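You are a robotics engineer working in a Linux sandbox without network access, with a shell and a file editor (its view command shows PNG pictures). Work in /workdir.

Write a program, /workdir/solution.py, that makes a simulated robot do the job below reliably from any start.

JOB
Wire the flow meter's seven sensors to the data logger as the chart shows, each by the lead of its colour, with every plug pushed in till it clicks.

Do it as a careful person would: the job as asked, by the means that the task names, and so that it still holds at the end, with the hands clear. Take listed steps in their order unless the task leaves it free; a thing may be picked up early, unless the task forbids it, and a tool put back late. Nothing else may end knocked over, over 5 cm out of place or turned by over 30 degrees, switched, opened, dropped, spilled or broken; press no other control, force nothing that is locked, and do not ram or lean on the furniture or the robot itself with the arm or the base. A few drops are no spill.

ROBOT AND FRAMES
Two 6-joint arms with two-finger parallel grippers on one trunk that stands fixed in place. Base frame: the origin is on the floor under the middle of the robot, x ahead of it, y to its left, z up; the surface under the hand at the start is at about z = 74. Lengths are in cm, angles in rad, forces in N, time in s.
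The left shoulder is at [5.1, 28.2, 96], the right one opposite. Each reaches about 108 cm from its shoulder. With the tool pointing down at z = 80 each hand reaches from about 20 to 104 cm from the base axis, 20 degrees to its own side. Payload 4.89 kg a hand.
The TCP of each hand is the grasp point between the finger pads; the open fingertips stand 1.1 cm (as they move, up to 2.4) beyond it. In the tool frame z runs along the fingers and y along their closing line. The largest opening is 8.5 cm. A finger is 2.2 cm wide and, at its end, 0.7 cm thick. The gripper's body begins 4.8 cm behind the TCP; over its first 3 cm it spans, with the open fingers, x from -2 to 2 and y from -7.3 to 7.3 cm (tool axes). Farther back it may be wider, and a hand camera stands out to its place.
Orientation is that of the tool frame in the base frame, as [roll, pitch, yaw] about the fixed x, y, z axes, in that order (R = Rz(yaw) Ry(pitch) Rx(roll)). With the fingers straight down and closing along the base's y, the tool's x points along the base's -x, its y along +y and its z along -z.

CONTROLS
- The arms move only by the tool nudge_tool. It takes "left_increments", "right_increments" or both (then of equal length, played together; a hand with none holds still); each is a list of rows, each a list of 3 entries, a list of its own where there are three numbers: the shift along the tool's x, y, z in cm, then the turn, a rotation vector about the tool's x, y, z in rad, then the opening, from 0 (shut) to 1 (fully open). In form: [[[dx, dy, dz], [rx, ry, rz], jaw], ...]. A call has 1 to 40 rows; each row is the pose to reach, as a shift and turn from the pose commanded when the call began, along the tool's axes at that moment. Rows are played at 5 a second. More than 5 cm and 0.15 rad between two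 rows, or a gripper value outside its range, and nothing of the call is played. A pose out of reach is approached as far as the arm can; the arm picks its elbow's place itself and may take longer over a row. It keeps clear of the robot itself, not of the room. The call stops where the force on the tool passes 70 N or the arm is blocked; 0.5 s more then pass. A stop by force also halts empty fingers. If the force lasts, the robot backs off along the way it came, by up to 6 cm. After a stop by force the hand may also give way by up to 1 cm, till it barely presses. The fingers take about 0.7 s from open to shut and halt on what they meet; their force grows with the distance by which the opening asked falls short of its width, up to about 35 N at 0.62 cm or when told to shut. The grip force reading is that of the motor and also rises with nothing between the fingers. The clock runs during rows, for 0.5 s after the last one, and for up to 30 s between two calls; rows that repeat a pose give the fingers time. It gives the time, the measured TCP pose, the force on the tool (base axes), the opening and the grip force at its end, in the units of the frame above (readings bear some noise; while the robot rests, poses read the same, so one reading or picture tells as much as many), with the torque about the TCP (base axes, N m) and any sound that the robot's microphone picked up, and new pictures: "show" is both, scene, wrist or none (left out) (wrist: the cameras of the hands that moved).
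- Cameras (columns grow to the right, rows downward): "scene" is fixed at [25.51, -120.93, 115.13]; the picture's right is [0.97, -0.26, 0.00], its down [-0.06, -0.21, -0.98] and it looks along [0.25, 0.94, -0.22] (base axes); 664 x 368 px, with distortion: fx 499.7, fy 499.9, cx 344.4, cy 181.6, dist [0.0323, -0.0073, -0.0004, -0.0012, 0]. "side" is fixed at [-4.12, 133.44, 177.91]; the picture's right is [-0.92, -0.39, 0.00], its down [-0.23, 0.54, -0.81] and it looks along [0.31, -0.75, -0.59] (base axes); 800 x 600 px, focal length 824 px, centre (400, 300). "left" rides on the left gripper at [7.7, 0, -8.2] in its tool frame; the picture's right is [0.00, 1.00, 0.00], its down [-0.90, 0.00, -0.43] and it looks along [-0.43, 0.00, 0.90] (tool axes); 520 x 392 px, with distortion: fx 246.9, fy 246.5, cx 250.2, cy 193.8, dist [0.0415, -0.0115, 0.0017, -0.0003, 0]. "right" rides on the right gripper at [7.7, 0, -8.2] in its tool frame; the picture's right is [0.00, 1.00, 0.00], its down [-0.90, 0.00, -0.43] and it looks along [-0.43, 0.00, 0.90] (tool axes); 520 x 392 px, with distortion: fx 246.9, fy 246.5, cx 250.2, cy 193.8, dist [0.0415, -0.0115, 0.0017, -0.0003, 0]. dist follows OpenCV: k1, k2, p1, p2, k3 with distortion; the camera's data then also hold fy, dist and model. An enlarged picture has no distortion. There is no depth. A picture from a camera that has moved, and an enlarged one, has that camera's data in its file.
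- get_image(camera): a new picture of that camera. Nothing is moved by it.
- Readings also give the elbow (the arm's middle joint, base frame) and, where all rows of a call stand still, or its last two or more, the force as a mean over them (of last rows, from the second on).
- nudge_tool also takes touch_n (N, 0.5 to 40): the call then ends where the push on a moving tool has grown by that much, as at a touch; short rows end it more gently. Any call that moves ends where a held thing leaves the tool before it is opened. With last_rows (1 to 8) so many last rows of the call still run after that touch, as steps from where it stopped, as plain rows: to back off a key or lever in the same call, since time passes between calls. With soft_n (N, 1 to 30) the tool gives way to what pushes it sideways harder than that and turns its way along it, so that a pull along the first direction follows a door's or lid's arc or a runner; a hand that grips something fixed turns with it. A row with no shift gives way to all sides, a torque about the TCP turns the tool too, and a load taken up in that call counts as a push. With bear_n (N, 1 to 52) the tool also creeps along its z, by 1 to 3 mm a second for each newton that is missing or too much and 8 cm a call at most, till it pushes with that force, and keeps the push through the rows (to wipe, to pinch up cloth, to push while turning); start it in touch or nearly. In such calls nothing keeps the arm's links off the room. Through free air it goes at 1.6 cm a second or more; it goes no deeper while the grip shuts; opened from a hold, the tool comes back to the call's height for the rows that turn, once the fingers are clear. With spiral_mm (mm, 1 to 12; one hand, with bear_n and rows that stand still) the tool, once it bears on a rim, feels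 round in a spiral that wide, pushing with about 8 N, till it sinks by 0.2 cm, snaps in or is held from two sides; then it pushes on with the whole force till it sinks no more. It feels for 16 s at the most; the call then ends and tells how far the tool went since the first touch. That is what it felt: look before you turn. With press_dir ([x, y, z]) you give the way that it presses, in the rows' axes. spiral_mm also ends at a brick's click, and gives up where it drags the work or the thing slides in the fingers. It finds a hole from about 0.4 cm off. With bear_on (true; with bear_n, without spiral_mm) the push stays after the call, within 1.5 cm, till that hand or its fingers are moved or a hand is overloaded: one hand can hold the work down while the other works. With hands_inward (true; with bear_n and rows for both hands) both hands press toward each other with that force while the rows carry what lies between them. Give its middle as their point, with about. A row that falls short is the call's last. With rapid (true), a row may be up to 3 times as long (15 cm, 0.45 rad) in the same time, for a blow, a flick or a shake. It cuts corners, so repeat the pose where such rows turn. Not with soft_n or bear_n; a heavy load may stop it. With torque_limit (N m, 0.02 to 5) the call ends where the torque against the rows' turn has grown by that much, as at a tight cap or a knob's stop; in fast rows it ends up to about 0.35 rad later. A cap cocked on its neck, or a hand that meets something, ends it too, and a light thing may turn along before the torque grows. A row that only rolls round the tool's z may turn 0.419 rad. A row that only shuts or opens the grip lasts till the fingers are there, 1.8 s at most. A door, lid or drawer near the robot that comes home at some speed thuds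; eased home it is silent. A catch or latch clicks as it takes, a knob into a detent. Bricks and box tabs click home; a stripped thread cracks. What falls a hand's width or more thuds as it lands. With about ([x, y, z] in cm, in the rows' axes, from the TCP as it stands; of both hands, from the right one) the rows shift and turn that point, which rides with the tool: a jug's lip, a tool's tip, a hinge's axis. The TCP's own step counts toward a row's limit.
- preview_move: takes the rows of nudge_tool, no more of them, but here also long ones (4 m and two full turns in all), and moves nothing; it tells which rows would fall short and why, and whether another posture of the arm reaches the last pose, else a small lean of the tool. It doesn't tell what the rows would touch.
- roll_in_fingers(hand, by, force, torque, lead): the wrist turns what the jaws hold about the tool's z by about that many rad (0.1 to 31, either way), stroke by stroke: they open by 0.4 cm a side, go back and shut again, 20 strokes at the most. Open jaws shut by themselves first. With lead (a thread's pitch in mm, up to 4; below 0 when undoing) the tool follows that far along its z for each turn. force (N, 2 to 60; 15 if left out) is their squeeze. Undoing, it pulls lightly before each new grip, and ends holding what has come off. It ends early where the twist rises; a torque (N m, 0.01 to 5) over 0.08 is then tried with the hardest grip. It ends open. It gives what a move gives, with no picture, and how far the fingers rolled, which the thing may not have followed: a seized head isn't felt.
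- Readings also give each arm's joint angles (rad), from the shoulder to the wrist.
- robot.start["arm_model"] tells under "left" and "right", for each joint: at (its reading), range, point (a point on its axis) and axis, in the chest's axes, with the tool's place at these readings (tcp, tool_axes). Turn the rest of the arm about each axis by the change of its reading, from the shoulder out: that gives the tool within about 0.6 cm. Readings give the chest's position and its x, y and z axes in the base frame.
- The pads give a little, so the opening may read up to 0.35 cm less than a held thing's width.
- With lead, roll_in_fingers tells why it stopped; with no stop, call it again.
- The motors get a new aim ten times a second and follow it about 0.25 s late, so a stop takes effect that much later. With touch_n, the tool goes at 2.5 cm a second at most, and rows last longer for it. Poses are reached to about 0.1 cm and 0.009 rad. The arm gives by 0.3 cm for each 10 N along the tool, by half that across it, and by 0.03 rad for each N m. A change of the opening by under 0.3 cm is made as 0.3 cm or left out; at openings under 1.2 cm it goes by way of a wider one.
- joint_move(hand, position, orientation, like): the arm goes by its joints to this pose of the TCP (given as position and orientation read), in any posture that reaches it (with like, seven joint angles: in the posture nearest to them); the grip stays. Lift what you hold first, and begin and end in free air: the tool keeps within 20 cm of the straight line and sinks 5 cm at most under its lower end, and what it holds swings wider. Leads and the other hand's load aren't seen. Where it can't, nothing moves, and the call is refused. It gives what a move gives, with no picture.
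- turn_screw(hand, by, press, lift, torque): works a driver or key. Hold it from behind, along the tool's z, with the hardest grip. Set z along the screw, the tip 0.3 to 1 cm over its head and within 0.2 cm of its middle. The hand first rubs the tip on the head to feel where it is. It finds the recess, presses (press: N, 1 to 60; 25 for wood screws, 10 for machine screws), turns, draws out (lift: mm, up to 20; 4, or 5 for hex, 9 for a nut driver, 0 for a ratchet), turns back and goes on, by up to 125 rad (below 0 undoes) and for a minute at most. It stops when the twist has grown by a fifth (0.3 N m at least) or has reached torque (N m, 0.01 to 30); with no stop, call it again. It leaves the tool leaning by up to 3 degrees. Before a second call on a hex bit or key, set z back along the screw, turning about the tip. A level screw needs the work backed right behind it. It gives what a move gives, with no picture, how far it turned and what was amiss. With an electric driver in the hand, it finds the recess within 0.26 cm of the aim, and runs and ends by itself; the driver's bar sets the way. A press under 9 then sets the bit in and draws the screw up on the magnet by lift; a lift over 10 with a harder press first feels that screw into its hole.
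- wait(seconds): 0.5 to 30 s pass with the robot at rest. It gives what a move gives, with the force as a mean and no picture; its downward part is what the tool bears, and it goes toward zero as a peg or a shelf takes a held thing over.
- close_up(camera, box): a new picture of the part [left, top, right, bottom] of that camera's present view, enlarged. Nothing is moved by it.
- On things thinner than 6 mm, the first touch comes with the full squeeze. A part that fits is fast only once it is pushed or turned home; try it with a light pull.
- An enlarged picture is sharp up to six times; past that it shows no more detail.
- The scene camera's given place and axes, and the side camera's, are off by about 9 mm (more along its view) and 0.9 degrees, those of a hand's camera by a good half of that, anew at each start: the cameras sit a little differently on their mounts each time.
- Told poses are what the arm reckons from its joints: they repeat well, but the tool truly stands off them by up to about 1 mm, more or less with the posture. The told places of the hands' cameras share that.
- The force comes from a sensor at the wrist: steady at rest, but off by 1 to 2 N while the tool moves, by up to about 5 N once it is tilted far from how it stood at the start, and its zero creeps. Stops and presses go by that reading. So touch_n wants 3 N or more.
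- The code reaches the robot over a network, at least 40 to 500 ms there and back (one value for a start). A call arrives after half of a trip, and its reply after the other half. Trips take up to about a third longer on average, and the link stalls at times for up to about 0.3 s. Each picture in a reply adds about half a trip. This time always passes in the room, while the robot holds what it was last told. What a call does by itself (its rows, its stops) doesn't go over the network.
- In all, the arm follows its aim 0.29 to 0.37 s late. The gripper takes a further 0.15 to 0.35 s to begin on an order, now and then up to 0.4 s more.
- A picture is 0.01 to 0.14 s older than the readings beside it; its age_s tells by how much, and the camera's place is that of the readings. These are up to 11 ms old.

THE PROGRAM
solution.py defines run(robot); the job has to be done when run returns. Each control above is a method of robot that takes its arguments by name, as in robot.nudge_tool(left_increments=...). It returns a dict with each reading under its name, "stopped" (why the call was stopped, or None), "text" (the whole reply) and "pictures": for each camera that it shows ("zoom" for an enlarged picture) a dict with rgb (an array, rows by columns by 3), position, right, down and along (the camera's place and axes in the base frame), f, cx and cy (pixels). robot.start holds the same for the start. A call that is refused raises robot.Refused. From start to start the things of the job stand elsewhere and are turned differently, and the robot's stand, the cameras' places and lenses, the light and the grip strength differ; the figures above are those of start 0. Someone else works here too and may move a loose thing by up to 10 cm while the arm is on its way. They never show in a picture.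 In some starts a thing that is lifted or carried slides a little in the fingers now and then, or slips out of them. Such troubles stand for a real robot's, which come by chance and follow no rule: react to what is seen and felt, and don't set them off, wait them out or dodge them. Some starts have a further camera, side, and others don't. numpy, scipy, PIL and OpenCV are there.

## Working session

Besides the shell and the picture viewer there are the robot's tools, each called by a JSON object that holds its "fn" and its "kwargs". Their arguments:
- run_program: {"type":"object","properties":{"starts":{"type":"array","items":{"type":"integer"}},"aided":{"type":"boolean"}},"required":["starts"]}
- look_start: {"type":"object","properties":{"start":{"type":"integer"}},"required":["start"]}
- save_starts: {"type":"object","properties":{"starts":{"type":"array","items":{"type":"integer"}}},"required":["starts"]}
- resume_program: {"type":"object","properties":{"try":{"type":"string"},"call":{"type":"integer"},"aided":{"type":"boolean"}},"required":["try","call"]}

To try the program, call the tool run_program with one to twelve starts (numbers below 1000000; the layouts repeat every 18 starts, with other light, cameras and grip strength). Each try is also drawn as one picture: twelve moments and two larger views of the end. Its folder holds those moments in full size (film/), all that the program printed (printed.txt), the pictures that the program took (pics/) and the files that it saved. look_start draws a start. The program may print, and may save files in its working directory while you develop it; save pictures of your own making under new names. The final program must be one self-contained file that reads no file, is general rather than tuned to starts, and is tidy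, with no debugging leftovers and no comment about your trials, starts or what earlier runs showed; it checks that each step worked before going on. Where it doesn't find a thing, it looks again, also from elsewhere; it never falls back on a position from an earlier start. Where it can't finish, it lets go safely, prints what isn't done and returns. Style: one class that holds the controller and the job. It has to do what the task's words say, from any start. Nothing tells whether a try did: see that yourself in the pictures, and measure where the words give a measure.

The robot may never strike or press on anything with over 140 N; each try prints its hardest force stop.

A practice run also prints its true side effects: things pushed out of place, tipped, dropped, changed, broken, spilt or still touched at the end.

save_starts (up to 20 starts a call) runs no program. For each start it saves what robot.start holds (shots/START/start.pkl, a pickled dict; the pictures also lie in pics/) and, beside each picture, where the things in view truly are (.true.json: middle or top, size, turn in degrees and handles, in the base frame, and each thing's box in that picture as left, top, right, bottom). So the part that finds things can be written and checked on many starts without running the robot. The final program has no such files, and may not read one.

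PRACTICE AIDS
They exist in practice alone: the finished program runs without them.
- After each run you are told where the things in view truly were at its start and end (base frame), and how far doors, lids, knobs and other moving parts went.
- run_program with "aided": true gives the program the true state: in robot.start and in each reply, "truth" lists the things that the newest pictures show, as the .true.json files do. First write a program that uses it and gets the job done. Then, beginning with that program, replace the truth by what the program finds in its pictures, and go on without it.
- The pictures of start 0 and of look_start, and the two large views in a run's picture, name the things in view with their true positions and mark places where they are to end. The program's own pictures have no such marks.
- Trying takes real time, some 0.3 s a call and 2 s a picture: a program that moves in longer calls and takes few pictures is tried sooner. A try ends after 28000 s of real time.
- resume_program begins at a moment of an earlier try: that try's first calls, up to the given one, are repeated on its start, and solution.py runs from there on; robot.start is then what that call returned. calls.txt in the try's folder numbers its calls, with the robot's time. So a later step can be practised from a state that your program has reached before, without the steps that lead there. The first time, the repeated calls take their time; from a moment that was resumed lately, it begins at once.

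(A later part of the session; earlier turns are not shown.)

```bash
cd /workdir/dev; cat p7_work.py p8_job.py p9_dev.py x3.py mk.sh load.py ov.py
```

```text
    # ------------------------------------------------------- handling plugs

    def set_jaws(self, hand, opening):
        self.opening[hand] = opening
        self.move({hand: [self.pose(hand)]})

    def width(self, hand):
        return self.state[hand + "_gripper_width"]

    def raised(self, pose, height):
        """A pose moved up or down till the closed fingertips are this high above the table."""
        place, axes = pose
        return place + (TABLE + height - (place + self.finger_reach(0) * axes[:, 2])[2]) * UP, axes

    def travel(self, hand, pose, opening):
        """Takes an empty hand to a pose by a way that clears the devices."""
        start = self.pose(hand)
        self.opening[hand] = opening
        for height in (0, 9, 15):
            ends = [max(end, self.raised(end, height), key=lambda p: p[0][2]) for end in (start, pose)]
            route = [*ends, pose] if height else [pose]
            if min(self.clearance(step, opening) for step in self.path(hand, route, 2.0, 0.2)[:-1] or [pose]) > 1.0:
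                break
        return self.move({hand: route})

    def overview(self, hand, shift=(0.0, 0.0)):
        """A view of the table before a hand's device."""
        row = self.rows[hand]
        place = self.from_row(row, (-12 + shift[0], OUTWARD[hand] * (6 + shift[1]), 21))
        self.tag = "over"  # DEV
        self.travel(hand, (place, self.attitude(row.yaw, -0.1)), FULL_OPENING)
        return self.look(hand)

    def loose_plugs(self, hand, view, colours):
        """Of each colour, the plug in a view that lies farthest to the hand's side."""
        plugs = {}
        middle = np.mean([row.middle for row in self.rows.values()], 0)
        for plug in sorted(self.find_plugs(view, colours), key=lambda p: OUTWARD[hand] * p.middle[1]):
            own_end = OUTWARD[hand] * (plug.middle[1] - middle[1] + 10 * np.sin(plug.yaw)) > 0
            if own_end or any(plug.colour in seated for seated in self.seated.values()):
                plugs[plug.colour] = plug
        return plugs

    def hover(self, hand, plug, shunned):
        """Brings the hand over a plug and sees it afresh. Gives the plug and the grasp, or None."""
        self.tag = "hover"  # DEV
        grasp = self.best_grasp(plug, shunned)
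        for _ in range(3):
            if grasp is None or not self.travel(hand, self.raised(grasp.pose, 6.0), grasp.opening):
                return None
            seen = self.find_plugs(self.look(hand), [plug.colour], plug.middle, 14.0)
            if not seen:
                return None
            plug = min(seen, key=lambda p: np.linalg.norm(p.middle - plug.middle))
            planned, grasp = grasp, self.best_grasp(plug, shunned)
            if grasp and np.linalg.norm(grasp.pose[0] - planned.pose[0]) < 1.5 and abs(self.wrap(grasp.yaw - planned.yaw)) < 0.4:
                return plug, grasp
        return None

    def pick(self, hand, plug, grasp):
        """Grasps a plug from above it. Gives how it lies in the hand, or None."""
        self.tag = "pick"  # DEV
        self.opening[hand] = grasp.opening
        self.move({hand: [self.raised(grasp.pose, 3.0)]}, step=1.2)
        self.move({hand: [grasp.pose]}, step=0.3, touch_n=4)
        if self.pose(hand)[0][2] - grasp.pose[0][2] < 0.7:
            self.set_jaws(hand, 0.0)
            place, axes = self.pose(hand)
            narrowest, widest = (2.2, 5.2) if grasp.kind == "ends" else (1.1, 2.0)
            if narrowest < self.width(hand) < widest:
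                middle, axis = (plug.middle - place) @ axes, self.heading(plug.yaw) @ axes
                if grasp.kind != "ends":
                    middle[1] = axis[1] = 0.0
                return Record(colour=plug.colour, middle=middle, axis=axis / np.linalg.norm(axis), grasp=grasp,
                              turn=self.wrap(grasp.yaw - plug.yaw), width=self.width(hand))
        self.let_go(hand, grasp.opening)
        return None

    def let_go(self, hand, opening):
        """Opens the fingers and draws them up."""
        self.set_jaws(hand, max(opening, self.width(hand) + 0.7) if self.opening[hand] == 0 else opening)
        place, axes = self.pose(hand)
        self.move({hand: [self.raised((place - 1.5 * axes[:, 2], axes), 7.0)]}, step=1.2)

    def holds(self, hand, held):
        return abs(self.width(hand) - held.width) < (1.0 if held.grasp.kind == "ends" else 0.45)

    def check_hold(self, hand, held):
        """Measures anew how the plug lies in the fingers. Tells whether it is fit to be pushed."""
        place, axes = self.pose(hand)
        view = self.look(hand, place + (held.middle + self.corners((-3, 3), (-2, 2), (-1, 1))) @ axes.T)
        middle, axis, clarity = self.see_held(view, held.middle, held.axis)
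        self.note("held", held.colour, held.middle, held.axis, "->", middle, axis, round(clarity, 2))  # DEV
        if clarity < 0.6:
            return False
        held.middle, held.axis = middle, axis
        return abs(middle[0]) < 0.9 and middle[2] < 2.45 and -0.05 < axis[2] < 0.5

    def carry(self, hand, held, route):
        """Takes a held plug along a route, stopping at any tug. Tells whether it got there."""
        return self.move({hand: route}, step=0.5, touch_n=12) and self.holds(hand, held)

    def lifting(self, hand, height):
        """A route that lifts a plug and draws it clear of the device."""
        row = self.rows[hand]
        place, axes = self.pose(hand)
        away = self.heading(row.yaw) * min(0.0, -5.5 - self.in_row(row, place)[0])
        return [(place + 0.1 * away + UP, axes), self.raised((place + 0.5 * away, axes), min(height, CARRY_HEIGHT)),
                self.raised((place + away, axes), min(height, CARRY_HEIGHT))]

    def shift(self, hand, held, spot, yaw):
        """Lays the held plug down at a spot with this bearing, or else where the hand is stopped."""
        self.tag = "shift"  # DEV
        axes = self.attitude(yaw + held.turn, held.grasp.lean)
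        goal = spot - axes @ held.middle, axes
        for height in (2.5, CARRY_HEIGHT):
            route = [*self.lifting(hand, height), self.raised(goal, height)]
            if min(self.clearance(step, held.width) for step in self.path(hand, route, 1.0, 0.2)[3:]) > 0.3:
                break
        self.carry(hand, held, route)
        self.move({hand: [self.raised(self.pose(hand), 0.6)]}, step=0.4, touch_n=4)
        self.let_go(hand, held.grasp.opening)

    def facing_socket(self, hand, held, gap):
        """The pose that has the held plug in line with its socket, the pin a gap before it."""
        row = self.rows[hand]
        axes = self.attitude(row.yaw, np.arcsin(held.axis[2]))
        return self.socket(hand, held.colour) - gap * self.heading(row.yaw) - axes @ (held.middle + PIN_END * held.axis), axes

    def bring(self, hand, held):
        """Carries a plug to its socket. It goes by the device's face, so that the slack of
        its lead does not push other leads toward the table's edge."""
        self.tag = "carry"  # DEV
        row = self.rows[hand]
        route = self.lifting(hand, CARRY_HEIGHT)
        place, axes = route[-1]
        behind, left, _ = self.in_row(row, place)
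        aside = np.clip(left - self.in_row(row, self.socket(hand, held.colour))[1], -3, 3)
        if behind < -7:
            route.append(self.raised((self.from_row(row, (-6, left - aside, 0)), axes), CARRY_HEIGHT + 3))
        route += [self.raised(self.facing_socket(hand, held, 2.5), CARRY_HEIGHT), self.facing_socket(hand, held, 1.5)]
        return self.carry(hand, held, route)

    def push(self, hand, force, spiral=None):
        """Bears on the socket with the held plug, feeling for the hole if a spiral is given."""
        options = {"spiral_mm": spiral} if spiral else {}
        self.state = self.robot.nudge_tool(**{hand + "_increments": [[[0, 0, 0], [0, 0, 0], 0.0]] * (5 if spiral else 15)}, bear_n=force,
                                           press_dir=(self.heading(self.rows[hand].yaw) @ self.pose(hand)[1]).tolist(), **options)
        self.trace([hand])  # DEV

    def clicked(self):
        return "snap" in str(self.state.get("heard"))

    def depth(self, hand, held):
        """How far the held plug's pin is in behind the device's face."""
        place, axes = self.pose(hand)
        return self.in_row(self.rows[hand], place + axes @ (held.middle + PIN_END * held.axis))[0]

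    def seat(self, hand, held):
        """Pushes the plug, held before its socket, home and lets go. Tells whether it clicked."""
        for spiral in (5, 8):
            self.tag = "held"  # DEV
            if not (self.holds(hand, held) and self.check_hold(hand, held)):
                break
            if self.clearance(self.facing_socket(hand, held, -0.75), held.width) < 0.0:
                self.note("no room")  # DEV
                break
            self.tag = "push"  # DEV
            self.move({hand: [self.facing_socket(hand, held, 0.7)]}, step=0.4, touch_n=8)
            self.move({hand: [self.facing_socket(hand, held, -0.9)]}, step=0.15, touch_n=4)
            self.note("touch", round(self.depth(hand, held), 2))  # DEV
            if not self.clicked():
                self.push(hand, 32, spiral)
            if not self.clicked() and self.depth(hand, held) > 0.2:
                self.push(hand, 50)
            self.note("pushed", held.colour, round(self.depth(hand, held), 2), self.clicked())  # DEV
            if self.clicked():
                self.seated[hand].add(held.colour)
                self.let_go(hand, 2.3)
                return True
            self.tag = "miss"; self.look(hand, self.pose(hand)[0] + (held.middle + self.corners((-3, 3), (-2, 2), (-1, 1))) @ self.pose(hand)[1].T)  # DEV
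            place, axes = self.pose(hand)
            self.move({hand: [(place - 2.0 * self.heading(self.rows[hand].yaw), axes)]}, step=0.4)
        return False

    # ------------------------------------------------------------- the job

    def park(self, hand):
        side = OUTWARD[hand]
        self.opening[hand] = FULL_OPENING
        place, axes = self.pose(hand)
        lifted = np.array([*place[:2], max(place[2], TABLE + 26)])
        return self.move({hand: [(lifted, axes), (np.array([38, 72 * side, 108]), self.attitude(0.5 * side))]}, step=4.8)

    def survey_row(self, hand, middle):
        """Finds a hand's row of sockets and the way its camera sits. Gives the views of the row, or None."""
        self.tag = "row"  # DEV
        for ahead, aside in ((-1, 20), (-9, 20), (-1, 32), (-1, 8), (-9, 32), (-9, 8)):
            self.move({hand: [(np.array([middle[0] + ahead, middle[1] + aside * OUTWARD[hand], TABLE + 21]), self.attitude(0, 0.5))]})
            views = [self.look(hand)]
            row = self.find_row(views[0], *ROWS[hand])
            if row is None:
                continue
            self.rows[hand] = row
            self.tag = "cal"  # DEV
            for yaw, lean in ((0.6, 0.35), (0, 0.9), (-0.6, 0.35)):
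                self.move({hand: [self.pose_to_see(hand, row.middle, 23, self.attitude(row.yaw + yaw, lean))]})
                views.append(self.look(hand))
            if self.calibrate(hand, views):
                return views
            del self.rows[hand]
            self.mount[hand] = np.zeros(6)
        return None

    def survey_chart(self, numerals):
        """The logger's socket for each colour, once two readings of the chart agree; or None."""
        hand, readings = "right", []
        self.tag = "chart"  # DEV
        for offset, yaw in (((0, 8, 28), 0), ((-5, 16, 28), 0), ((-5, 0, 28), 0), ((-10, 12, 30), 0.3)):
            self.move({hand: [(self.rows[hand].middle + offset, self.attitude(yaw, 0.88))]})
            view = self.look(hand)
            whole = self.read_chart(view, numerals)
            if whole is None:
                continue
            near = self.read_chart(self.look(hand, view.place + 30 * self.rays(view, whole.bounds)), numerals)
            for reading in (whole, near):
                if reading and reading.plain and reading.match > 0.7:
                    if reading.sockets in readings:
                        return reading.sockets
                    readings.append(reading.sockets)
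        return None

    def survey(self):
        """Finds both rows of sockets and which lead belongs in which. Tells whether all was found."""
        plugs = [plug for view in self.first_view.values() for plug in self.find_plugs(view)]
        middle = np.median([plug.middle - 32 * self.heading(plug.yaw) for plug in plugs], 0)
        self.park("left")
        views = self.survey_row("right", middle)
        if views is None:
            return False
        self.targets["right"] = self.survey_chart(self.read_numerals(views[0]))
        self.park("right")
        views = self.survey_row("left", middle)
        if views is None:
            return False
        self.targets["left"] = self.read_labels(views[2]) or self.read_labels(views[0])
        self.calibrated = True
        return all(self.targets.values())

    def next_plug(self, hand, plugs, waiting, tried):
        """The plug to take next, and whether it may go straight to its socket."""
        def covered(plug):
            return [other for other in plugs.values() if other is not plug and len(tried[other.colour]) < 2
                    and self.covers(hand, plug.colour, other.middle)]

        def cost(plug):
            grasp = self.best_grasp(plug, tried[plug.colour])
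            return (0.5 * grasp.cost if grasp else 50) + 6 * len(covered(plug)) + 1.5 * waiting.index(plug.colour) + len(tried[plug.colour]) ** 2 / 4

        plug = min(plugs.values(), key=cost)
        return (covered(plug)[0], False) if covered(plug) else (plug, True)

    def serve(self, hand):
        """Seats all the plugs of a hand's side, from the inner sockets outward."""
        order = sorted(COLOURS, key=lambda colour: -OUTWARD[hand] * self.targets[hand][colour])
        tried = {colour: [] for colour in COLOURS}
        for _ in range(12):
            waiting = [colour for colour in order if colour not in self.seated[hand]]
            if not waiting or sum(k != "shifted" for t in tried.values() for k in t) > 2:  # DEV
                break  # DEV
            view = self.overview(hand)
            plugs = self.loose_plugs(hand, view, waiting)
            self.note("plugs", hand, [(c[0], self.in_row(self.rows[hand], p.middle)[:2].round(1).tolist(), round(p.yaw, 1)) for c, p in plugs.items()])  # DEV
            if not plugs:
                break
            plug, straight = self.next_plug(hand, plugs, waiting, tried)
            colour = plug.colour
            found = self.hover(hand, plug, tried[colour])
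            self.note("take", colour, straight, found and (found[1].kind, round(found[1].cost, 2)))  # DEV
            if not found:
                tried[colour].append("unseen")
                print(hand[0] + colour[0] + "?", end=" ")  # DEV
                continue
            plug, grasp = found
            held = self.pick(hand, plug, grasp)
            if held is None:
                tried[colour].append(grasp.kind)
                print(hand[0] + colour[0] + grasp.kind[0] + "0", end=" ")  # DEV
                continue
            if straight and grasp.kind in ("full", "shallow") and held.width < 1.55:
                if self.bring(hand, held) and self.seat(hand, held):
                    print(hand[0] + colour[0] + grasp.kind[0] + "+", end=" ")  # DEV
                    continue
                tried[colour].append("seat")
                place, axes = self.pose(hand)
                plug = Record(colour=colour, middle=place + axes @ held.middle, yaw=np.arctan2(*(axes @ held.axis)[1::-1]))
            else:
                tried[colour].append("shifted")
            print(hand[0] + colour[0] + grasp.kind[0] + ("-" if tried[colour][-1] == "seat" else ">"), end=" ")  # DEV
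            if self.holds(hand, held):
                spot, yaw = self.free_spot(hand, plug, view, [] if straight else waiting[:waiting.index(colour)])
                self.note("shift", colour, self.in_row(self.rows[hand], spot), yaw, held.width)  # DEV
                self.shift(hand, held, spot, yaw)
            else:
                self.let_go(hand, 2.3)
        self.overview(hand)  # DEV
        self.park(hand)

    # DEVBEGIN
    kept = None
    tag = ""

    def keep(self, view):
        if self.kept is None:
            self.kept = []
        view.tag = self.tag
        view.time = self.state["time_s"]
        view.mount = self.mount[view.hand].copy()
        view.truth = self.state.get("truth")
        view.seated = {h: set(c) for h, c in self.seated.items()}
        self.kept.append(view)

    def dump(self):
        import pickle
        out = [{k: v for k, v in vars(view).items() if k != "layers"} for view in self.kept or []]
        pickle.dump(dict(views=out, rows={h: vars(r) for h, r in self.rows.items() if r}, mount=self.mount, targets=self.targets), open("views.pkl", "wb"))

    def note(self, *words):
        with open("trace.txt", "a") as f, np.printoptions(precision=2, suppress=True, linewidth=250, legacy="1.25"):
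            print("#", self.state["time_s"], *words, file=f)

    def restore(self, run):
        import pickle, re
        D = pickle.load(open(f"/workdir/runs/{run}/views.pkl", "rb"))
        self.state = self.robot.wait(seconds=0.5)
        self.mount = D["mount"]
        self.rows = {h: Record(**r) for h, r in D["rows"].items()}
        self.calibrated = True
        self.targets = D["targets"]
        self.first_view = {h: self.view_of(h, self.robot.get_image(camera=h)["pictures"][h]) for h in HANDS}
        for h in HANDS:
            w = self.state[h + "_gripper_width"]
            self.opening[h] = 0.0 if self.state[h + "_grasp_force"] > 10 else min(w, 8.5)
        return D

    def trace(self, hands):
        r = self.state
        with open("trace.txt", "a") as f:
            for h in hands:
                print(self.tag, h[0], r["time_s"], r[h + "_position"], r[h + "_orientation"], "F", r[h + "_ft_force"], "w", r[h + "_gripper_width"],
                      r[h + "_grasp_force"], r.get("heard", ""), r.get(f"the {h} tool went since the first touch", ""), (r["stopped"] or "")[:110], file=f)
    # DEVEND


def run(robot):
    job = Wiring(robot)
    try:
        if job.survey():
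            for hand in HANDS:
                job.serve(hand)
                if len(job.seated[hand]) < 6:
                    break
    finally:
        job.dump()
#!/bin/bash
cd /workdir; cat dev/p0_head.py dev/p1_geom.py dev/p2_pic.py dev/p3_sock.py dev/p4_move.py $(ls dev/p[5-8]_*.py 2>/dev/null) dev/p9_dev.py dev/$1.py > solution.py; python3 -m py_compile solution.py
import sys,pickle,importlib.util,copy
import numpy as np,cv2
from types import SimpleNamespace as Record
np.set_printoptions(precision=3,suppress=True,linewidth=200)
def module(path='/workdir/solution.py'):
    spec=importlib.util.spec_from_file_location('sol',path); m=importlib.util.module_from_spec(spec); spec.loader.exec_module(m); return m
def load(run,m=None):
    m=m or module()
    import re
    s=int(re.search(r'start(\d+)',run).group(1))%18
    W=m.Wiring(Record(start=pickle.load(open(f'/workdir/shots/{s}/start.pkl','rb'))))
    D=pickle.load(open(run+'/views.pkl','rb'))
    W.mount=D['mount']; W.rows={h:Record(**r) for h,r in D['rows'].items()}; W.calibrated=True; W.targets=D.get('targets',{})
    V=[Record(layers=None,**v) for v in D['views']]
    for v in V: W.mounted(v,W.mount[v.hand])
    return W,V
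def sheet(ims,cols,name='/workdir/dev/show.png',size=(520,392)):
    ims=[cv2.resize(i,size,interpolation=cv2.INTER_AREA) for i in ims]
    while len(ims)%cols: ims.append(ims[0]*0)
    cv2.imwrite(name,np.vstack([np.hstack(ims[i:i+cols]) for i in range(0,len(ims),cols)])[...,::-1])
from load import *
# ov.py run_start[:tag[:indices]] ...
ims=[]
for a in sys.argv[2:]:
    r,tag,idx=(a.split(':')+['',''])[:3]
    W,V=load(f'/workdir/runs/{r}')
    O=[v for v in V if v.tag in (tag or 'over').split('+')]
    if idx.startswith('t'):
        lo,hi=map(float,idx[1:].split('-')); O=[v for v in O if lo<=v.time<=hi]
    elif idx: O=[O[int(k)] for k in idx.split(',')]
    for v in O:
        im=v.rgb[::-1,::-1].copy(); cv2.putText(im,f'{r[9:]} {v.tag} t{v.time:.0f}',(5,20),0,0.6,(255,255,0),2); ims.append(im)
n=int(sys.argv[1]); w=min(520,1760//n)
sheet(ims,n,size=(w,w*392//520))
```

View /workdir/start0/pics/000_side.png

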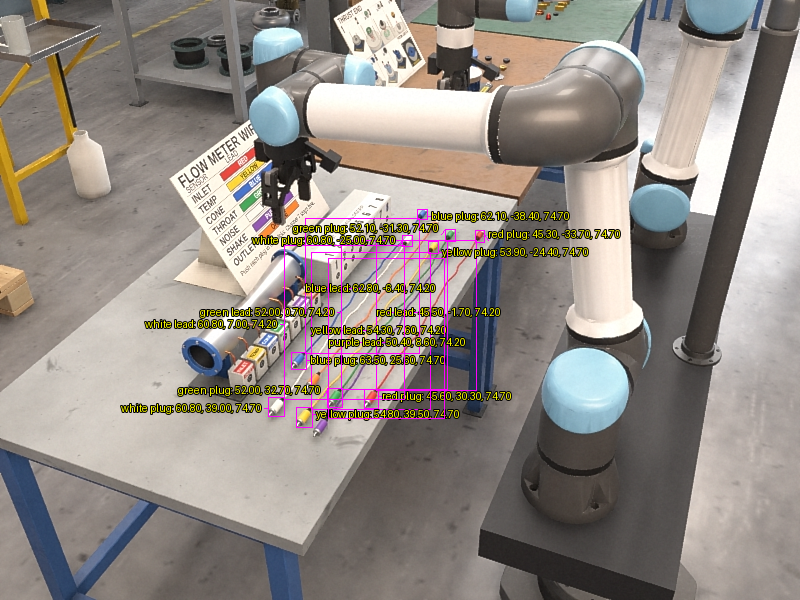

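```bash
cd /workdir/runs; for s in 1 13 0 5; do echo "== $s"; cat 009_start$s/printed.txt; echo; done; grep -n "pushed\|touch\b" 009_start1/trace.txt | grep "#" | head -60
```

```text
== 1
lof+ lpf+ lwf+ lgf+ lbe> lbf+ lrf+ rbe> rbf+ rrs+ rws+ rye> ryf+ rof- rgf+ rpf+ 
== 13
lof+ lpf+ lwf+ lrf> lgs+ lbe> lbf+ lyf+ lrf+ rrf+ rbe> rbf+ rws- rye0 rye0 
== 0
lof+ lpf+ lwf+ lbf> lgf+ lrf> lbf+ lyf+ lrf+ rbe0 rrs+ rbe> rws0 rwr0 
== 5
lof+ lpf+ lwf+ lbf+ lgs+ lyf+ lrf+ rbe> rbf+ rrs+ rws+ ryf+ rof+ rgf+ rpf+ 
27:# 63.0 touch -0.17
29:# 69.0 pushed orange 1.08 True
44:# 103.5 touch -0.12
46:# 109.3 pushed purple 1.04 True
61:# 142.4 touch -0.15
63:# 148.0 pushed white 0.89 True
78:# 179.8 touch -0.06
80:# 187.9 pushed green 1.02 True
106:# 231.8 touch 0.05
108:# 243.5 pushed blue 0.81 True
124:# 280.2 touch -0.04
126:# 285.7 pushed red 1.15 True
158:# 353.2 touch -0.2
160:# 358.3 pushed blue 1.02 True
176:# 396.1 touch 0.08
178:# 405.3 pushed red 0.79 True
193:# 437.6 touch 0.07
195:# 448.1 pushed white 0.86 True
222:# 497.7 touch 0.25
224:# 508.0 pushed yellow 1.01 True
239:# 539.8 touch 0.03
242:# 548.7 pushed orange 0.88 False
247:# 553.4 touch 0.4
250:# 565.3 pushed orange 0.61 False
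269:# 598.8 touch -0.08
271:# 604.1 pushed green 0.93 True
286:# 636.7 touch 0.02
288:# 645.5 pushed purple 0.97 True
```

```bash
cd /workdir/runs; sed -n 210,258p 009_start1/trace.txt | cut -c1-260; echo; grep -n "rws\|white" 009_start13/trace.txt | cut -c1-200
```

```text
over r 474.1 [50.54, -30.44, 95.15] [-3.138, -0.094, 3.136] F [0.4, 0.6, 0.6] w 8.48 0.1   
# 474.1 plugs right [('y', [-7.6, 1.1], -1.6), ('g', [-14.2, -12.3], -1.4), ('o', [-9.5, -18.9], -1.6), ('p', [-22.1, -22.0], -1.5)]
hover r 478.0 [54.92, -22.94, 82.28] [-3.133, 0.171, 1.56] F [0.0, -0.5, 0.0] w 2.16 0.1   
# 478.0 take yellow True ('full', 0.0)
pick r 479.6 [55.11, -23.18, 79.43] [3.14, 0.173, 1.499] F [-0.1, 0.2, 0.4] w 2.16 0.1   
pick r 482.3 [55.2, -23.16, 76.7] [-3.138, 0.166, 1.501] F [0.0, 0.8, 0.4] w 2.16 0.1   
pick r 483.7 [55.2, -23.16, 76.7] [-3.138, 0.166, 1.501] F [0.0, 0.8, 0.3] w 1.4 32.6   
carry r 492.5 [57.7, -22.6, 80.5] [3.141, 0.167, 3.142] F [0.2, 0.5, 0.3] w 1.4 32.5   
carry r 493.6 [58.08, -22.59, 79.57] [3.141, 0.167, 3.142] F [-0.5, 0.5, 0.3] w 1.4 32.7   
# 493.6 held yellow [-0.1   0.    1.99] [-0.99  0.    0.17] -> [-0.04  0.03  2.02] [-0.99 -0.01  0.17] 0.86
push r 495.4 [58.89, -22.64, 79.57] [-3.141, 0.167, 3.133] F [-0.3, 0.6, -0.2] w 1.4 33.3   
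push r 497.7 [59.83, -22.52, 79.59] [3.14, 0.169, 3.135] F [2.4, 3.1, 0.5] w 1.4 33.2   stopped in row 9 (right hand): the force on the tool changed by as much as was asked; the commanded pose now l
# 497.7 touch 0.25
push r 508.0 [60.97, -22.46, 79.58] [-3.087, -0.002, 3.14] F [-2.9, 0.3, 0.4] w 1.4 33.2 snap [1.05, 0.07, -0.04] stopped in row 5 (right hand): it sank and bears again, or is held from two sides; the commanded pose is now t
# 508.0 pushed yellow 1.01 True
push r 509.3 [60.97, -22.46, 79.58] [-3.087, -0.002, 3.14] F [-0.3, 0.6, -0.3] w 2.28 0.1   
push r 510.9 [60.99, -22.41, 83.41] [-3.087, -0.002, 3.14] F [-0.3, 0.5, 0.3] w 2.28 0.1   
over r 512.9 [50.6, -30.46, 95.02] [3.138, -0.098, 3.136] F [0.0, 0.8, 1.1] w 8.52 0.1   
# 512.9 plugs right [('g', [-14.1, -12.4], -1.4), ('o', [-9.5, -18.9], -1.6), ('p', [-22.1, -22.0], -1.5)]
hover r 516.7 [52.96, -43.1, 82.41] [-3.138, 0.168, 1.578] F [-0.6, 0.3, 0.1] w 2.24 0.1   
# 516.7 take orange True ('full', 0.0)
pick r 518.2 [53.14, -43.08, 79.42] [-3.14, 0.175, 1.545] F [0.5, 0.5, 0.3] w 2.24 0.0   
pick r 521.0 [53.21, -43.06, 76.75] [3.136, 0.17, 1.543] F [0.1, 0.4, 0.9] w 2.24 0.0   
pick r 522.5 [53.2, -43.06, 76.75] [3.136, 0.17, 1.543] F [0.1, 0.3, 1.0] w 1.4 33.1   
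carry r 531.3 [56.81, -32.81, 84.08] [-3.142, 0.171, 2.395] F [-0.1, -0.3, 0.8] w 1.4 33.4   
carry r 536.0 [58.02, -26.5, 79.69] [3.14, 0.169, 3.14] F [0.7, 0.3, 1.2] w 1.4 33.4   
# 536.0 held orange [-0.09  0.    2.04] [-0.99  0.    0.17] -> [-0.1  -0.02  1.99] [-0.99 -0.03  0.1 ] 0.82
push r 537.7 [58.97, -26.39, 79.6] [3.139, 0.098, 3.14] F [-0.6, 0.4, 0.5] w 1.4 32.4   
push r 539.8 [59.7, -26.4, 79.64] [3.139, 0.098, 3.14] F [-0.6, 0.7, 0.7] w 1.4 32.7   stopped in row 8 (right hand): the force on the tool changed by as much as was asked; the commanded pose now l
# 539.8 touch 0.03
push r 545.0 [60.65, -26.41, 79.89] [-3.129, -0.061, 3.133] F [-0.8, 0.6, 0.7] w 1.4 33.1  [0.98, -0.03, 0.26] stopped in row 5 (right hand): it sank and bears again, or is held from two sides; the commanded pose is now t
push r 548.7 [60.89, -26.4, 79.84] [-3.128, -0.061, -3.14] F [-45.2, -2.0, 8.7] w 1.4 33.5   
# 548.7 pushed orange 0.88 False
miss r 550.6 [60.9, -26.4, 79.82] [-3.129, -0.049, 3.133] F [14.2, 0.5, -5.0] w 1.4 32.9   
# 550.6 held orange [-0.1  -0.02  1.99] [-0.99 -0.03  0.1 ] -> [0.25 0.   2.07] [-1.   -0.01  0.01] 0.77
push r 552.2 [60.67, -26.44, 79.9] [-3.136, -0.034, 3.133] F [-5.0, -0.2, 0.6] w 1.4 32.4   stopped in row 3 (right hand): the force on the tool changed by as much as was asked; the commanded pose now l
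push r 553.4 [60.64, -26.44, 79.87] [-3.138, -0.019, 3.131] F [-2.8, -2.1, -0.4] w 1.4 33.1   stopped in row 3 (right hand): the force on the tool changed by as much as was asked; the commanded pose now l
# 553.4 touch 0.4
push r 561.5 [60.88, -26.48, 79.89] [3.116, -0.063, 3.135] F [-2.9, 0.6, 0.9] w 1.4 33.0  [0.23, -0.05, 0.01] stopped in row 5 (right hand): it sank and bears again, or is held from two sides; the commanded pose is now t
push r 565.3 [60.92, -26.48, 79.86] [3.115, -0.051, 3.136] F [-51.3, -2.7, 9.2] w 1.4 32.9   
# 565.3 pushed orange 0.61 False
miss r 567.2 [60.9, -26.48, 79.86] [3.115, -0.051, 3.133] F [13.5, 0.5, -3.6] w 1.4 32.6   
# 567.2 shift orange [-6.   -1.87  0.75] -0.015205994392553651 1.4
shift r 568.5 [60.77, -26.5, 80.03] [3.116, -0.047, 3.131] F [-4.0, 0.6, 3.5] w 1.36 32.7   stopped in row 3 (right hand): the force on the tool changed by as much as was asked; the commanded pose now l
shift r 569.5 [60.77, -26.5, 79.94] [3.115, -0.046, 3.131] F [-0.8, 1.0, 0.1] w 1.36 32.6   stopped in row 2 (right hand): the force on the tool changed by as much as was asked; the commanded pose now l
shift r 570.9 [60.78, -26.51, 80.04] [3.116, -0.047, 3.131] F [0.0, 0.7, 0.4] w 2.16 0.1   
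shift r 572.2 [60.87, -26.54, 83.43] [3.116, -0.045, 3.131] F [-0.9, 0.1, 0.1] w 2.16 0.0   
over r 574.0 [50.59, -30.55, 95.04] [3.14, -0.096, 3.14] F [-0.7, 0.7, 0.8] w 8.52 0.1   
# 574.0 plugs right [('g', [-14.2, -12.3], -1.4), ('p', [-22.1, -22.1], -1.5)]

53:# 123.5 take white True ('full', 0.42)
59:# 143.7 held white [-0.08  0.    2.27] [-0.99  0.    0.17] -> [0.01 0.01 2.31] [-0.99  0.03  0.16] 0.81
64:# 152.9 pushed white 0.93 True
211:# 482.8 take white True ('shallow', 2.0)
217:# 503.1 held white [0.01 0.   2.25] [-1.    0.    0.08] -> [ 0.12 -0.02  2.23] [-1.   -0.01  0.07] 0.81
223:# 524.2 pushed white 0.72 False
225:# 526.2 held white [ 0.12 -0.02  2.23] [-1.   -0.01  0.07] -> [ 0.48 -0.03  2.26] [-1.   -0.    0.02] 0.76
227:# 526.2 shift white [-10.5    2.84   0.75] -0.0 1.4
```

```bash
cd /workdir/runs; tail -48 009_start13/trace.txt | cut -c1-260
```

```text
push r 473.3 [65.59, -10.87, 79.74] [3.136, 0.028, -3.136] F [-2.4, -0.2, 0.9] w 1.36 29.6 snap [0.85, -0.02, 0.12] stopped in row 5 (right hand): it sank and bears again, or is held from two sides; the commanded pose is now t
# 473.3 pushed blue 0.79 True
push r 474.7 [65.59, -10.86, 79.74] [3.138, 0.028, -3.136] F [-0.4, 0.3, 0.3] w 2.27 0.1   
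push r 476.2 [65.59, -10.83, 83.41] [3.136, 0.028, -3.136] F [-0.2, 0.2, 0.0] w 2.27 0.1   
over r 478.6 [55.3, -30.52, 95.01] [-3.141, -0.096, -3.136] F [-0.3, 0.4, 0.2] w 8.52 0.1   
# 478.6 plugs right [('y', [-1.7, -5.0], -1.3), ('p', [-19.2, -7.8], -1.5), ('w', [-8.5, -14.0], -1.6), ('o', [-11.9, -17.3], 0.5), ('g', [-13.6, -19.8], -1.7)]
hover r 482.8 [58.92, -38.33, 82.41] [-3.142, 0.078, 1.498] F [-0.2, 0.8, 0.4] w 2.16 0.0   
# 482.8 take white True ('shallow', 2.0)
pick r 484.5 [58.77, -38.22, 79.45] [-3.138, 0.086, 1.393] F [-0.4, 0.3, 0.6] w 2.16 0.1   
pick r 487.1 [58.8, -38.31, 76.97] [-3.14, 0.077, 1.393] F [0.1, 0.5, 0.4] w 2.16 0.1   
pick r 488.4 [58.79, -38.3, 76.99] [-3.14, 0.077, 1.391] F [-0.1, 0.6, 0.6] w 1.4 29.4   
carry r 497.3 [61.69, -27.44, 84.3] [3.138, 0.075, 2.216] F [-0.4, -0.4, 0.5] w 1.4 29.5   
carry r 503.1 [63.11, -18.67, 79.81] [-3.136, 0.079, -3.138] F [0.1, 0.4, 0.7] w 1.4 29.8   
# 503.1 held white [0.01 0.   2.25] [-1.    0.    0.08] -> [ 0.12 -0.02  2.23] [-1.   -0.01  0.07] 0.81
push r 505.0 [64.08, -18.57, 79.8] [-3.14, 0.07, -3.138] F [-0.3, 0.0, 0.1] w 1.4 29.6   
push r 506.9 [64.64, -18.62, 79.89] [-3.14, 0.07, -3.14] F [-0.4, 0.4, 0.0] w 1.4 29.6   stopped in row 6 (right hand): the force on the tool changed by as much as was asked; the commanded pose now l
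# 506.9 touch -0.11
push r 520.4 [65.54, -18.57, 80.2] [-3.11, -0.086, -3.138] F [-2.1, 0.0, 0.3] w 1.4 29.5  [0.69, 0.05, 0.3] stopped in row 5 (right hand): it sank and bears again, or is held from two sides; the commanded pose is now t
push r 524.2 [65.84, -18.53, 80.09] [-3.106, -0.084, -3.136] F [-49.1, -4.5, 10.8] w 1.4 29.6   
# 524.2 pushed white 0.72 False
miss r 526.2 [65.8, -18.55, 80.08] [-3.112, -0.073, -3.138] F [13.3, 2.0, -5.5] w 1.4 30.0   
# 526.2 held white [ 0.12 -0.02  2.23] [-1.   -0.01  0.07] -> [ 0.48 -0.03  2.26] [-1.   -0.    0.02] 0.76
# 526.2 no room
# 526.2 shift white [-10.5    2.84   0.75] -0.0 1.4
shift r 528.2 [65.7, -18.56, 80.25] [-3.112, -0.071, -3.138] F [-1.4, 0.0, 3.4] w 1.4 29.9   stopped in row 3 (right hand): the force on the tool changed by as much as was asked; the commanded pose now l
shift r 529.3 [65.7, -18.56, 80.24] [-3.112, -0.071, -3.14] F [-0.6, 0.8, 0.8] w 1.4 29.8   stopped in row 2 (right hand): the force on the tool changed by as much as was asked; the commanded pose now l
shift r 530.7 [65.7, -18.56, 80.24] [-3.112, -0.071, -3.14] F [0.1, 0.2, 0.3] w 2.2 0.0   
shift r 532.1 [65.86, -18.53, 83.44] [-3.112, -0.071, -3.14] F [-0.4, 0.7, -0.5] w 2.2 0.1   
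over r 534.3 [55.43, -30.46, 95.03] [-3.138, -0.099, -3.136] F [-0.2, 0.4, 0.0] w 8.52 0.1   
# 534.3 plugs right [('y', [-1.5, -4.8], -1.4), ('p', [-19.3, -7.8], -1.4), ('o', [-11.9, -17.2], 0.6), ('g', [-13.6, -19.8], -1.7)]
hover r 536.8 [64.99, -29.46, 82.41] [3.137, 0.241, -2.995] F [-0.4, 0.1, 0.7] w 5.01 0.1   
# 536.8 take yellow True ('ends', 4.7)
pick r 538.6 [65.33, -29.49, 79.25] [-3.141, 0.253, -3.002] F [0.0, 0.2, 1.0] w 5.01 0.0   
pick r 540.8 [65.33, -29.47, 77.48] [-3.141, 0.253, -3.019] F [0.3, 0.5, 0.8] w 5.01 0.1   
pick r 542.4 [65.31, -29.39, 77.73] [3.14, 0.255, -3.019] F [-0.2, 1.9, 4.4] w 0.0 20.5   
pick r 544.8 [65.29, -29.39, 77.72] [-3.14, 0.251, -3.019] F [-0.2, 0.2, 0.4] w 5.04 0.0   
pick r 546.6 [64.92, -29.58, 83.11] [-3.14, 0.251, -3.019] F [0.3, 0.5, 0.3] w 5.04 0.0   
over r 548.4 [55.29, -30.58, 94.95] [-3.141, -0.096, -3.14] F [0.3, 0.3, 0.2] w 8.52 0.0   
# 548.4 plugs right [('y', [-1.1, -5.5], -1.5), ('p', [-19.3, -7.8], -1.4), ('o', [-11.9, -17.2], 0.5), ('g', [-13.6, -19.8], -1.7)]
hover r 551.0 [65.14, -30.02, 82.44] [3.14, 0.242, -3.028] F [-0.3, 0.2, 0.4] w 5.04 0.0   
# 551.0 take yellow True ('ends', 5.0)
pick r 552.9 [65.29, -30.19, 79.34] [3.136, 0.255, -3.058] F [0.1, 0.2, 0.8] w 5.04 0.1   
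pick r 555.1 [65.3, -30.16, 77.45] [-3.138, 0.25, -3.054] F [-0.3, 0.0, 0.9] w 5.04 0.0   
pick r 556.9 [65.31, -30.08, 77.67] [-3.14, 0.253, -3.058] F [-0.7, 2.5, 5.6] w 0.0 19.7   
pick r 559.1 [65.3, -30.08, 77.67] [-3.138, 0.25, -3.058] F [0.1, 0.1, 0.7] w 5.04 0.0   
pick r 560.9 [64.9, -30.19, 83.11] [-3.138, 0.25, -3.059] F [0.1, 0.3, -0.1] w 5.04 0.1   
over r 562.7 [55.36, -30.44, 94.99] [-3.138, -0.094, 3.138] F [-0.2, 0.4, -0.2] w 8.52 0.1   
over r 566.1 [38.22, -72.17, 107.94] [3.14, -0.004, 2.642] F [0.1, 0.6, 0.5] w 8.52 0.1   
```

```bash
cd /workdir/runs; ls 009_start1 | head -30; ls 009_start1/pics | wc -l; for s in 1 13 0 5; do grep -h -B1 "# .* pushed" 009_start$s/trace.txt | grep -v "^--" | awk '/^push/{printf "%s %s %s %s %s %s | ", $2,$3,$7,$8,$9,$0 ~ /snap/ ? "snap":"-"; match($0,/\[[-0-9., ]+\] stopped in row 5/); printf "%s ", substr($0,RSTART,RLENGTH-17)} /^#/{print $4,$5,$6}'; echo; done
```

```text
calls.txt
film
film.png
pics
printed.txt
solution.py
trace.txt
views.pkl
132
l 69.0 [3.133, -0.005, -3.141] snap | [1.37, -0.01, -0.02] orange 1.08 True
l 109.3 [3.121, 0.0, -3.138] snap | [1.23, -0.05, -0.04] purple 1.04 True
l 148.0 [-3.14, -0.001, -3.131] snap | [1.23, -0.01, 0.13] white 0.89 True
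l 187.9 [3.136, -0.061, 3.133] snap | [1.37, -0.09, 0.33] green 1.02 True
l 243.5 [-3.112, 0.014, -3.116] snap | [0.96, 0.0, 0.22] blue 0.81 True
l 285.7 [-3.133, 0.007, -3.14] snap | [1.27, 0.01, -0.01] red 1.15 True
r 358.3 [-3.112, 0.012, -3.138] snap | [1.3, 0.0, -0.02] blue 1.02 True
r 405.3 [3.131, -0.021, 3.119] snap | [0.93, 0.06, 0.16] red 0.79 True
r 448.1 [-3.107, -0.014, -3.138] snap | [0.96, 0.08, 0.02] white 0.86 True
r 508.0 [-3.087, -0.002, 3.14] snap | [1.05, 0.07, -0.04] yellow 1.01 True
r 548.7 [-3.128, -0.061, -3.14] - |  orange 0.88 False
r 565.3 [3.115, -0.051, 3.136] - |  orange 0.61 False
r 604.1 [-3.131, -0.002, -3.138] snap | [1.15, 0.0, 0.06] green 0.93 True
r 645.5 [-3.122, 0.002, -3.122] snap | [1.12, 0.0, 0.15] purple 0.97 True

l 69.7 [3.129, 0.075, -3.138] snap | [0.88, 0.0, 0.11] orange 0.81 True
l 114.5 [3.119, 0.101, 3.14] snap | [0.84, -0.01, 0.07] purple 0.86 True
l 152.9 [3.102, -0.002, 3.142] snap | [1.06, -0.02, 0.06] white 0.93 True
l 218.3 [3.11, -0.085, 3.137] snap | [1.01, -0.05, 0.18] green 0.83 True
l 267.2 [3.136, 0.063, 3.14] snap | [0.89, 0.03, 0.1] blue 0.9 True
l 306.2 [3.133, 0.066, 3.122] snap | [0.75, 0.05, 0.12] yellow 0.88 True
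l 354.3 [-3.141, -0.024, 3.14] snap |  red 1.56 True
r 410.3 [-3.098, 0.086, -3.128] snap | [0.62, 0.05, 0.08] red 0.85 True
r 473.3 [3.136, 0.028, -3.136] snap | [0.85, -0.02, 0.12] blue 0.79 True
r 524.2 [-3.106, -0.084, -3.136] - |  white 0.72 False

l 69.5 [3.122, 0.066, 3.136] snap | [0.86, -0.01, 0.17] orange 0.82 True
l 112.4 [3.131, 0.087, -3.138] snap | [0.85, -0.02, 0.14] purple 0.78 True
l 149.8 [3.123, 0.098, 3.14] snap | [0.68, 0.0, 0.08] white 0.88 True
l 207.0 [3.133, 0.059, -3.138] snap | [0.91, 0.0, 0.14] green 0.85 True
l 261.4 [3.135, 0.08, 3.142] snap | [0.82, -0.01, 0.11] blue 0.87 True
l 294.6 [3.135, 0.066, -3.14] snap | [0.86, -0.02, 0.14] yellow 0.88 True
l 342.2 [-3.133, -0.037, 3.106] snap |  red 1.4 True
r 405.8 [3.136, -0.071, -3.141] snap | [0.99, -0.03, 0.15] red 0.75 True

l 65.9 [3.138, 0.082, -3.138] snap | [0.85, -0.01, 0.13] orange 0.69 True
l 107.3 [3.138, 0.072, -3.138] snap | [0.9, 0.02, 0.14] purple 0.72 True
l 147.4 [3.135, 0.005, -3.14] snap |  white 1.42 True
l 183.0 [3.122, 0.059, 3.14] snap | [0.98, 0.01, 0.2] blue 0.87 True
l 221.4 [3.105, -0.042, 3.128] snap | [0.95, -0.02, 0.09] green 0.83 True
l 254.7 [3.131, 0.057, -3.134] snap | [0.97, -0.01, 0.12] yellow 0.8 True
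l 303.7 [3.128, -0.033, -3.136] snap |  red 1.5 True
r 376.4 [-3.11, 0.003, 3.14] snap | [1.07, 0.04, 0.13] blue 0.86 True
r 415.1 [3.14, -0.032, -3.142] snap | [1.04, 0.01, 0.07] red 0.96 True
r 449.3 [-3.135, -0.031, 3.138] snap | [0.97, 0.02, 0.07] white 0.91 True
r 487.1 [-3.124, 0.017, -3.14] snap |  yellow 1.29 True
r 523.7 [-3.136, 0.002, -3.141] snap | [1.1, 0.0, 0.13] orange 0.93 True
r 558.1 [-3.138, 0.071, -3.138] snap | [0.87, -0.02, 0.13] green 0.81 True
r 609.0 [3.109, 0.077, 3.124] snap |  purple 1.54 True
```

```bash
cd /workdir/dev; python3 ov.py 3 009_start1:held+miss:t530-570 009_start13:held+miss:t500-530
```

```text
(no output)
```

View /workdir/dev/show.png

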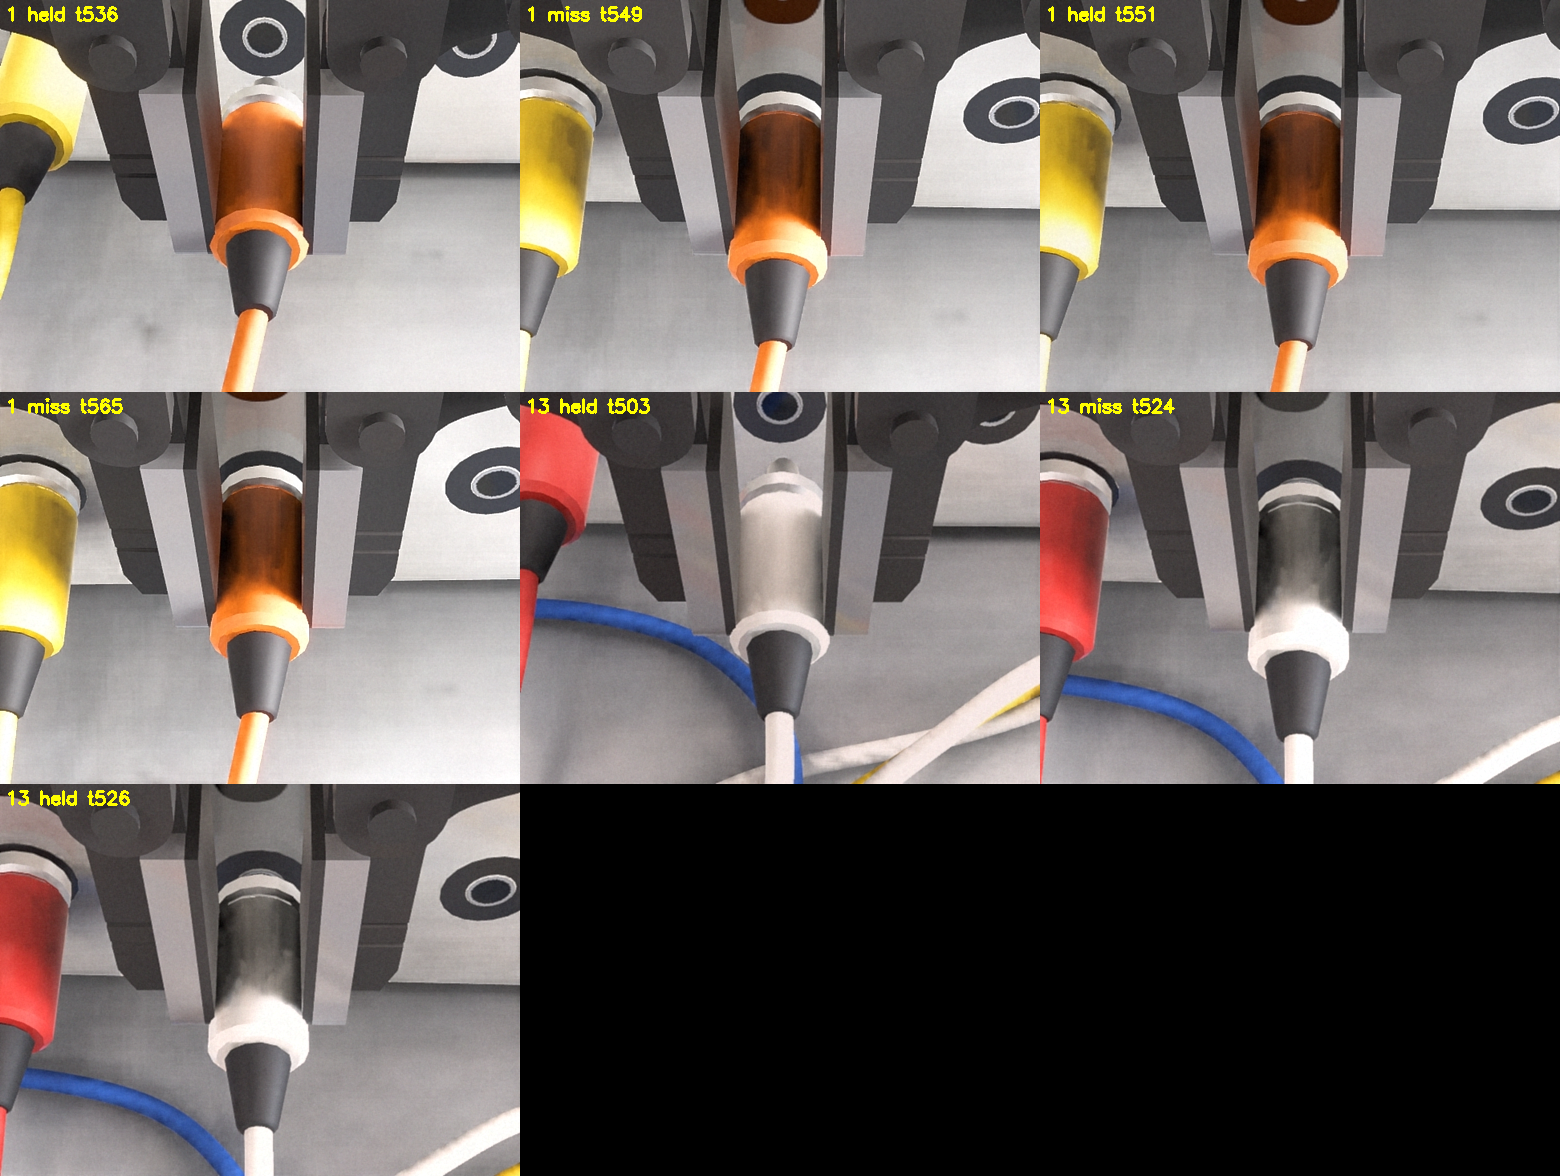

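```bash
cd /workdir/runs; sed -n 1,40p 009_start13/calls.txt | cut -c1-150; sed -n 14,32p 009_start13/trace.txt | cut -c1-200; cat ../dev/e3.py
```

```text
1 5.0 s nudge_tool
2 7.0 s nudge_tool
3 7.1 s get_image
4 9.1 s nudge_tool
5 9.2 s get_image
6 11.5 s nudge_tool
7 11.7 s get_image
8 13.9 s nudge_tool
9 14.1 s get_image
10 16.8 s nudge_tool
11 17.0 s get_image
12 17.3 s close_up
13 21.3 s nudge_tool
14 25.8 s nudge_tool
15 25.9 s get_image
16 27.9 s nudge_tool
17 28.1 s get_image
18 30.4 s nudge_tool
19 30.6 s get_image
20 32.9 s nudge_tool
21 33.0 s get_image
22 35.3 s nudge_tool
23 35.4 s get_image
24 39.2 s nudge_tool
25 39.3 s get_image
26 40.8 s nudge_tool
27 43.6 s nudge_tool
28 45.1 s nudge_tool
29 53.9 s nudge_tool
30 61.5 s nudge_tool
31 61.7 s close_up
32 63.5 s nudge_tool
33 65.3 s nudge_tool
34 69.7 s nudge_tool
35 71.0 s nudge_tool
36 72.7 s nudge_tool
37 75.1 s nudge_tool
38 75.2 s get_image
39 79.1 s nudge_tool
40 79.2 s get_image
# 32.9 labels [0.06 0.14 0.08 0.09 0.08 0.28 0.13] [0.41 0.71 0.37 0.32 0.02 0.26 0.68]
over l 35.3 [55.48, 18.99, 94.96] [-3.14, -0.096, -3.135] F [-0.2, 0.5, -0.8] w 8.52 0.1   
# 35.3 plugs left [('r', [-20.3, 1.1], 1.6), ('g', [-15.1, 1.5], 1.6), ('b', [-2.9, 8.4], 1.5), ('o', [-9.2, 10.7], 1.5), ('p', [-19.5, 17.4], 1.6), ('w', [-4.7, 17.5], 1.5), ('y', [-11.7, 18.0], 1.5)
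hover l 39.2 [58.13, 23.27, 82.41] [3.14, 0.169, -1.611] F [0.1, -0.7, 0.3] w 2.2 0.0   
# 39.2 take orange True ('full', 0.0)
pick l 40.8 [58.28, 23.23, 79.42] [3.138, 0.169, -1.594] F [1.0, 0.8, 0.5] w 2.2 0.1   
pick l 43.6 [58.37, 23.22, 76.74] [3.138, 0.169, -1.594] F [0.3, 1.0, 0.1] w 2.2 0.0   
pick l 45.1 [58.36, 23.23, 76.74] [-3.136, 0.166, -1.593] F [-0.6, 0.6, 0.3] w 1.4 29.9   
carry l 53.9 [61.58, 12.86, 84.52] [3.138, 0.167, -2.141] F [-0.2, 1.0, 0.3] w 1.4 29.4   
carry l 61.5 [62.91, -0.52, 79.59] [3.139, 0.168, 3.138] F [0.0, 0.1, -0.3] w 1.4 29.8   
# 61.5 held orange [-0.12  0.    2.04] [-0.99  0.    0.17] -> [-0.09 -0.05  2.  ] [-0.99  0.01  0.16] 0.89
push l 63.5 [63.78, -0.49, 79.46] [3.139, 0.168, 3.138] F [-0.2, 0.6, -0.1] w 1.4 30.0   
push l 65.3 [64.39, -0.48, 79.58] [3.14, 0.169, -3.136] F [0.5, 0.1, 0.8] w 1.4 29.8   stopped in row 6 (left hand): the force on the tool changed by as much as was asked; the commanded pose now li
# 65.3 touch -0.09
push l 69.7 [65.48, -0.5, 79.69] [3.129, 0.075, -3.138] F [-1.3, 0.6, 0.0] w 1.4 30.1 snap [0.88, 0.0, 0.11] stopped in row 5 (left hand): it sank and bears again, or is held from two sides; the comma
# 69.7 pushed orange 0.81 True
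push l 71.0 [65.48, -0.5, 79.69] [3.129, 0.075, -3.138] F [-0.6, 0.5, 0.7] w 2.27 0.0   
push l 72.7 [65.41, -0.47, 83.41] [3.129, 0.075, -3.138] F [-0.2, 0.1, -0.2] w 2.27 0.0   
over l 75.1 [55.4, 18.93, 94.91] [-3.138, -0.096, -3.138] F [-1.2, 0.9, -0.3] w 8.52 0.1   
def run(robot):
    b=Base.__new__(Base); b.robot=robot; b.shots=[]; b.jaw={'left':0,'right':1}
    b.r=robot.wait(seconds=0.5)
    t=time.time()
    h='left'; L=0.25; Z=[195,215,315,305]
    b.shot(h,Z)
    b.go(h,[68,31.9,79.7],tool(0,L),step=0.15,touch_n=4); b.shot(h,Z)
    b.r=robot.wait(seconds=0.5); b.log(h)
    p,R=b.pose(h)
    b.r=robot.nudge_tool(left_increments=[[[0,0,0],[0,0,0],0]]*5,bear_n=30,spiral_mm=5,press_dir=(R.T@[1,0,0]).tolist()); b.log(h); print(b.r.keys(), b.r['text'])
    b.shot(h,Z)
    b.r=robot.wait(seconds=0.5); b.log(h)
    p,R=b.pose(h)
    b.go(h,p,R,jaw=0.3); b.shot(h,Z)
    b.go(h,p+[-2,0,6],R); b.shot(h); b.shot(h,[190,130,320,260])
    b.save()
    print(time.time()-t)
```

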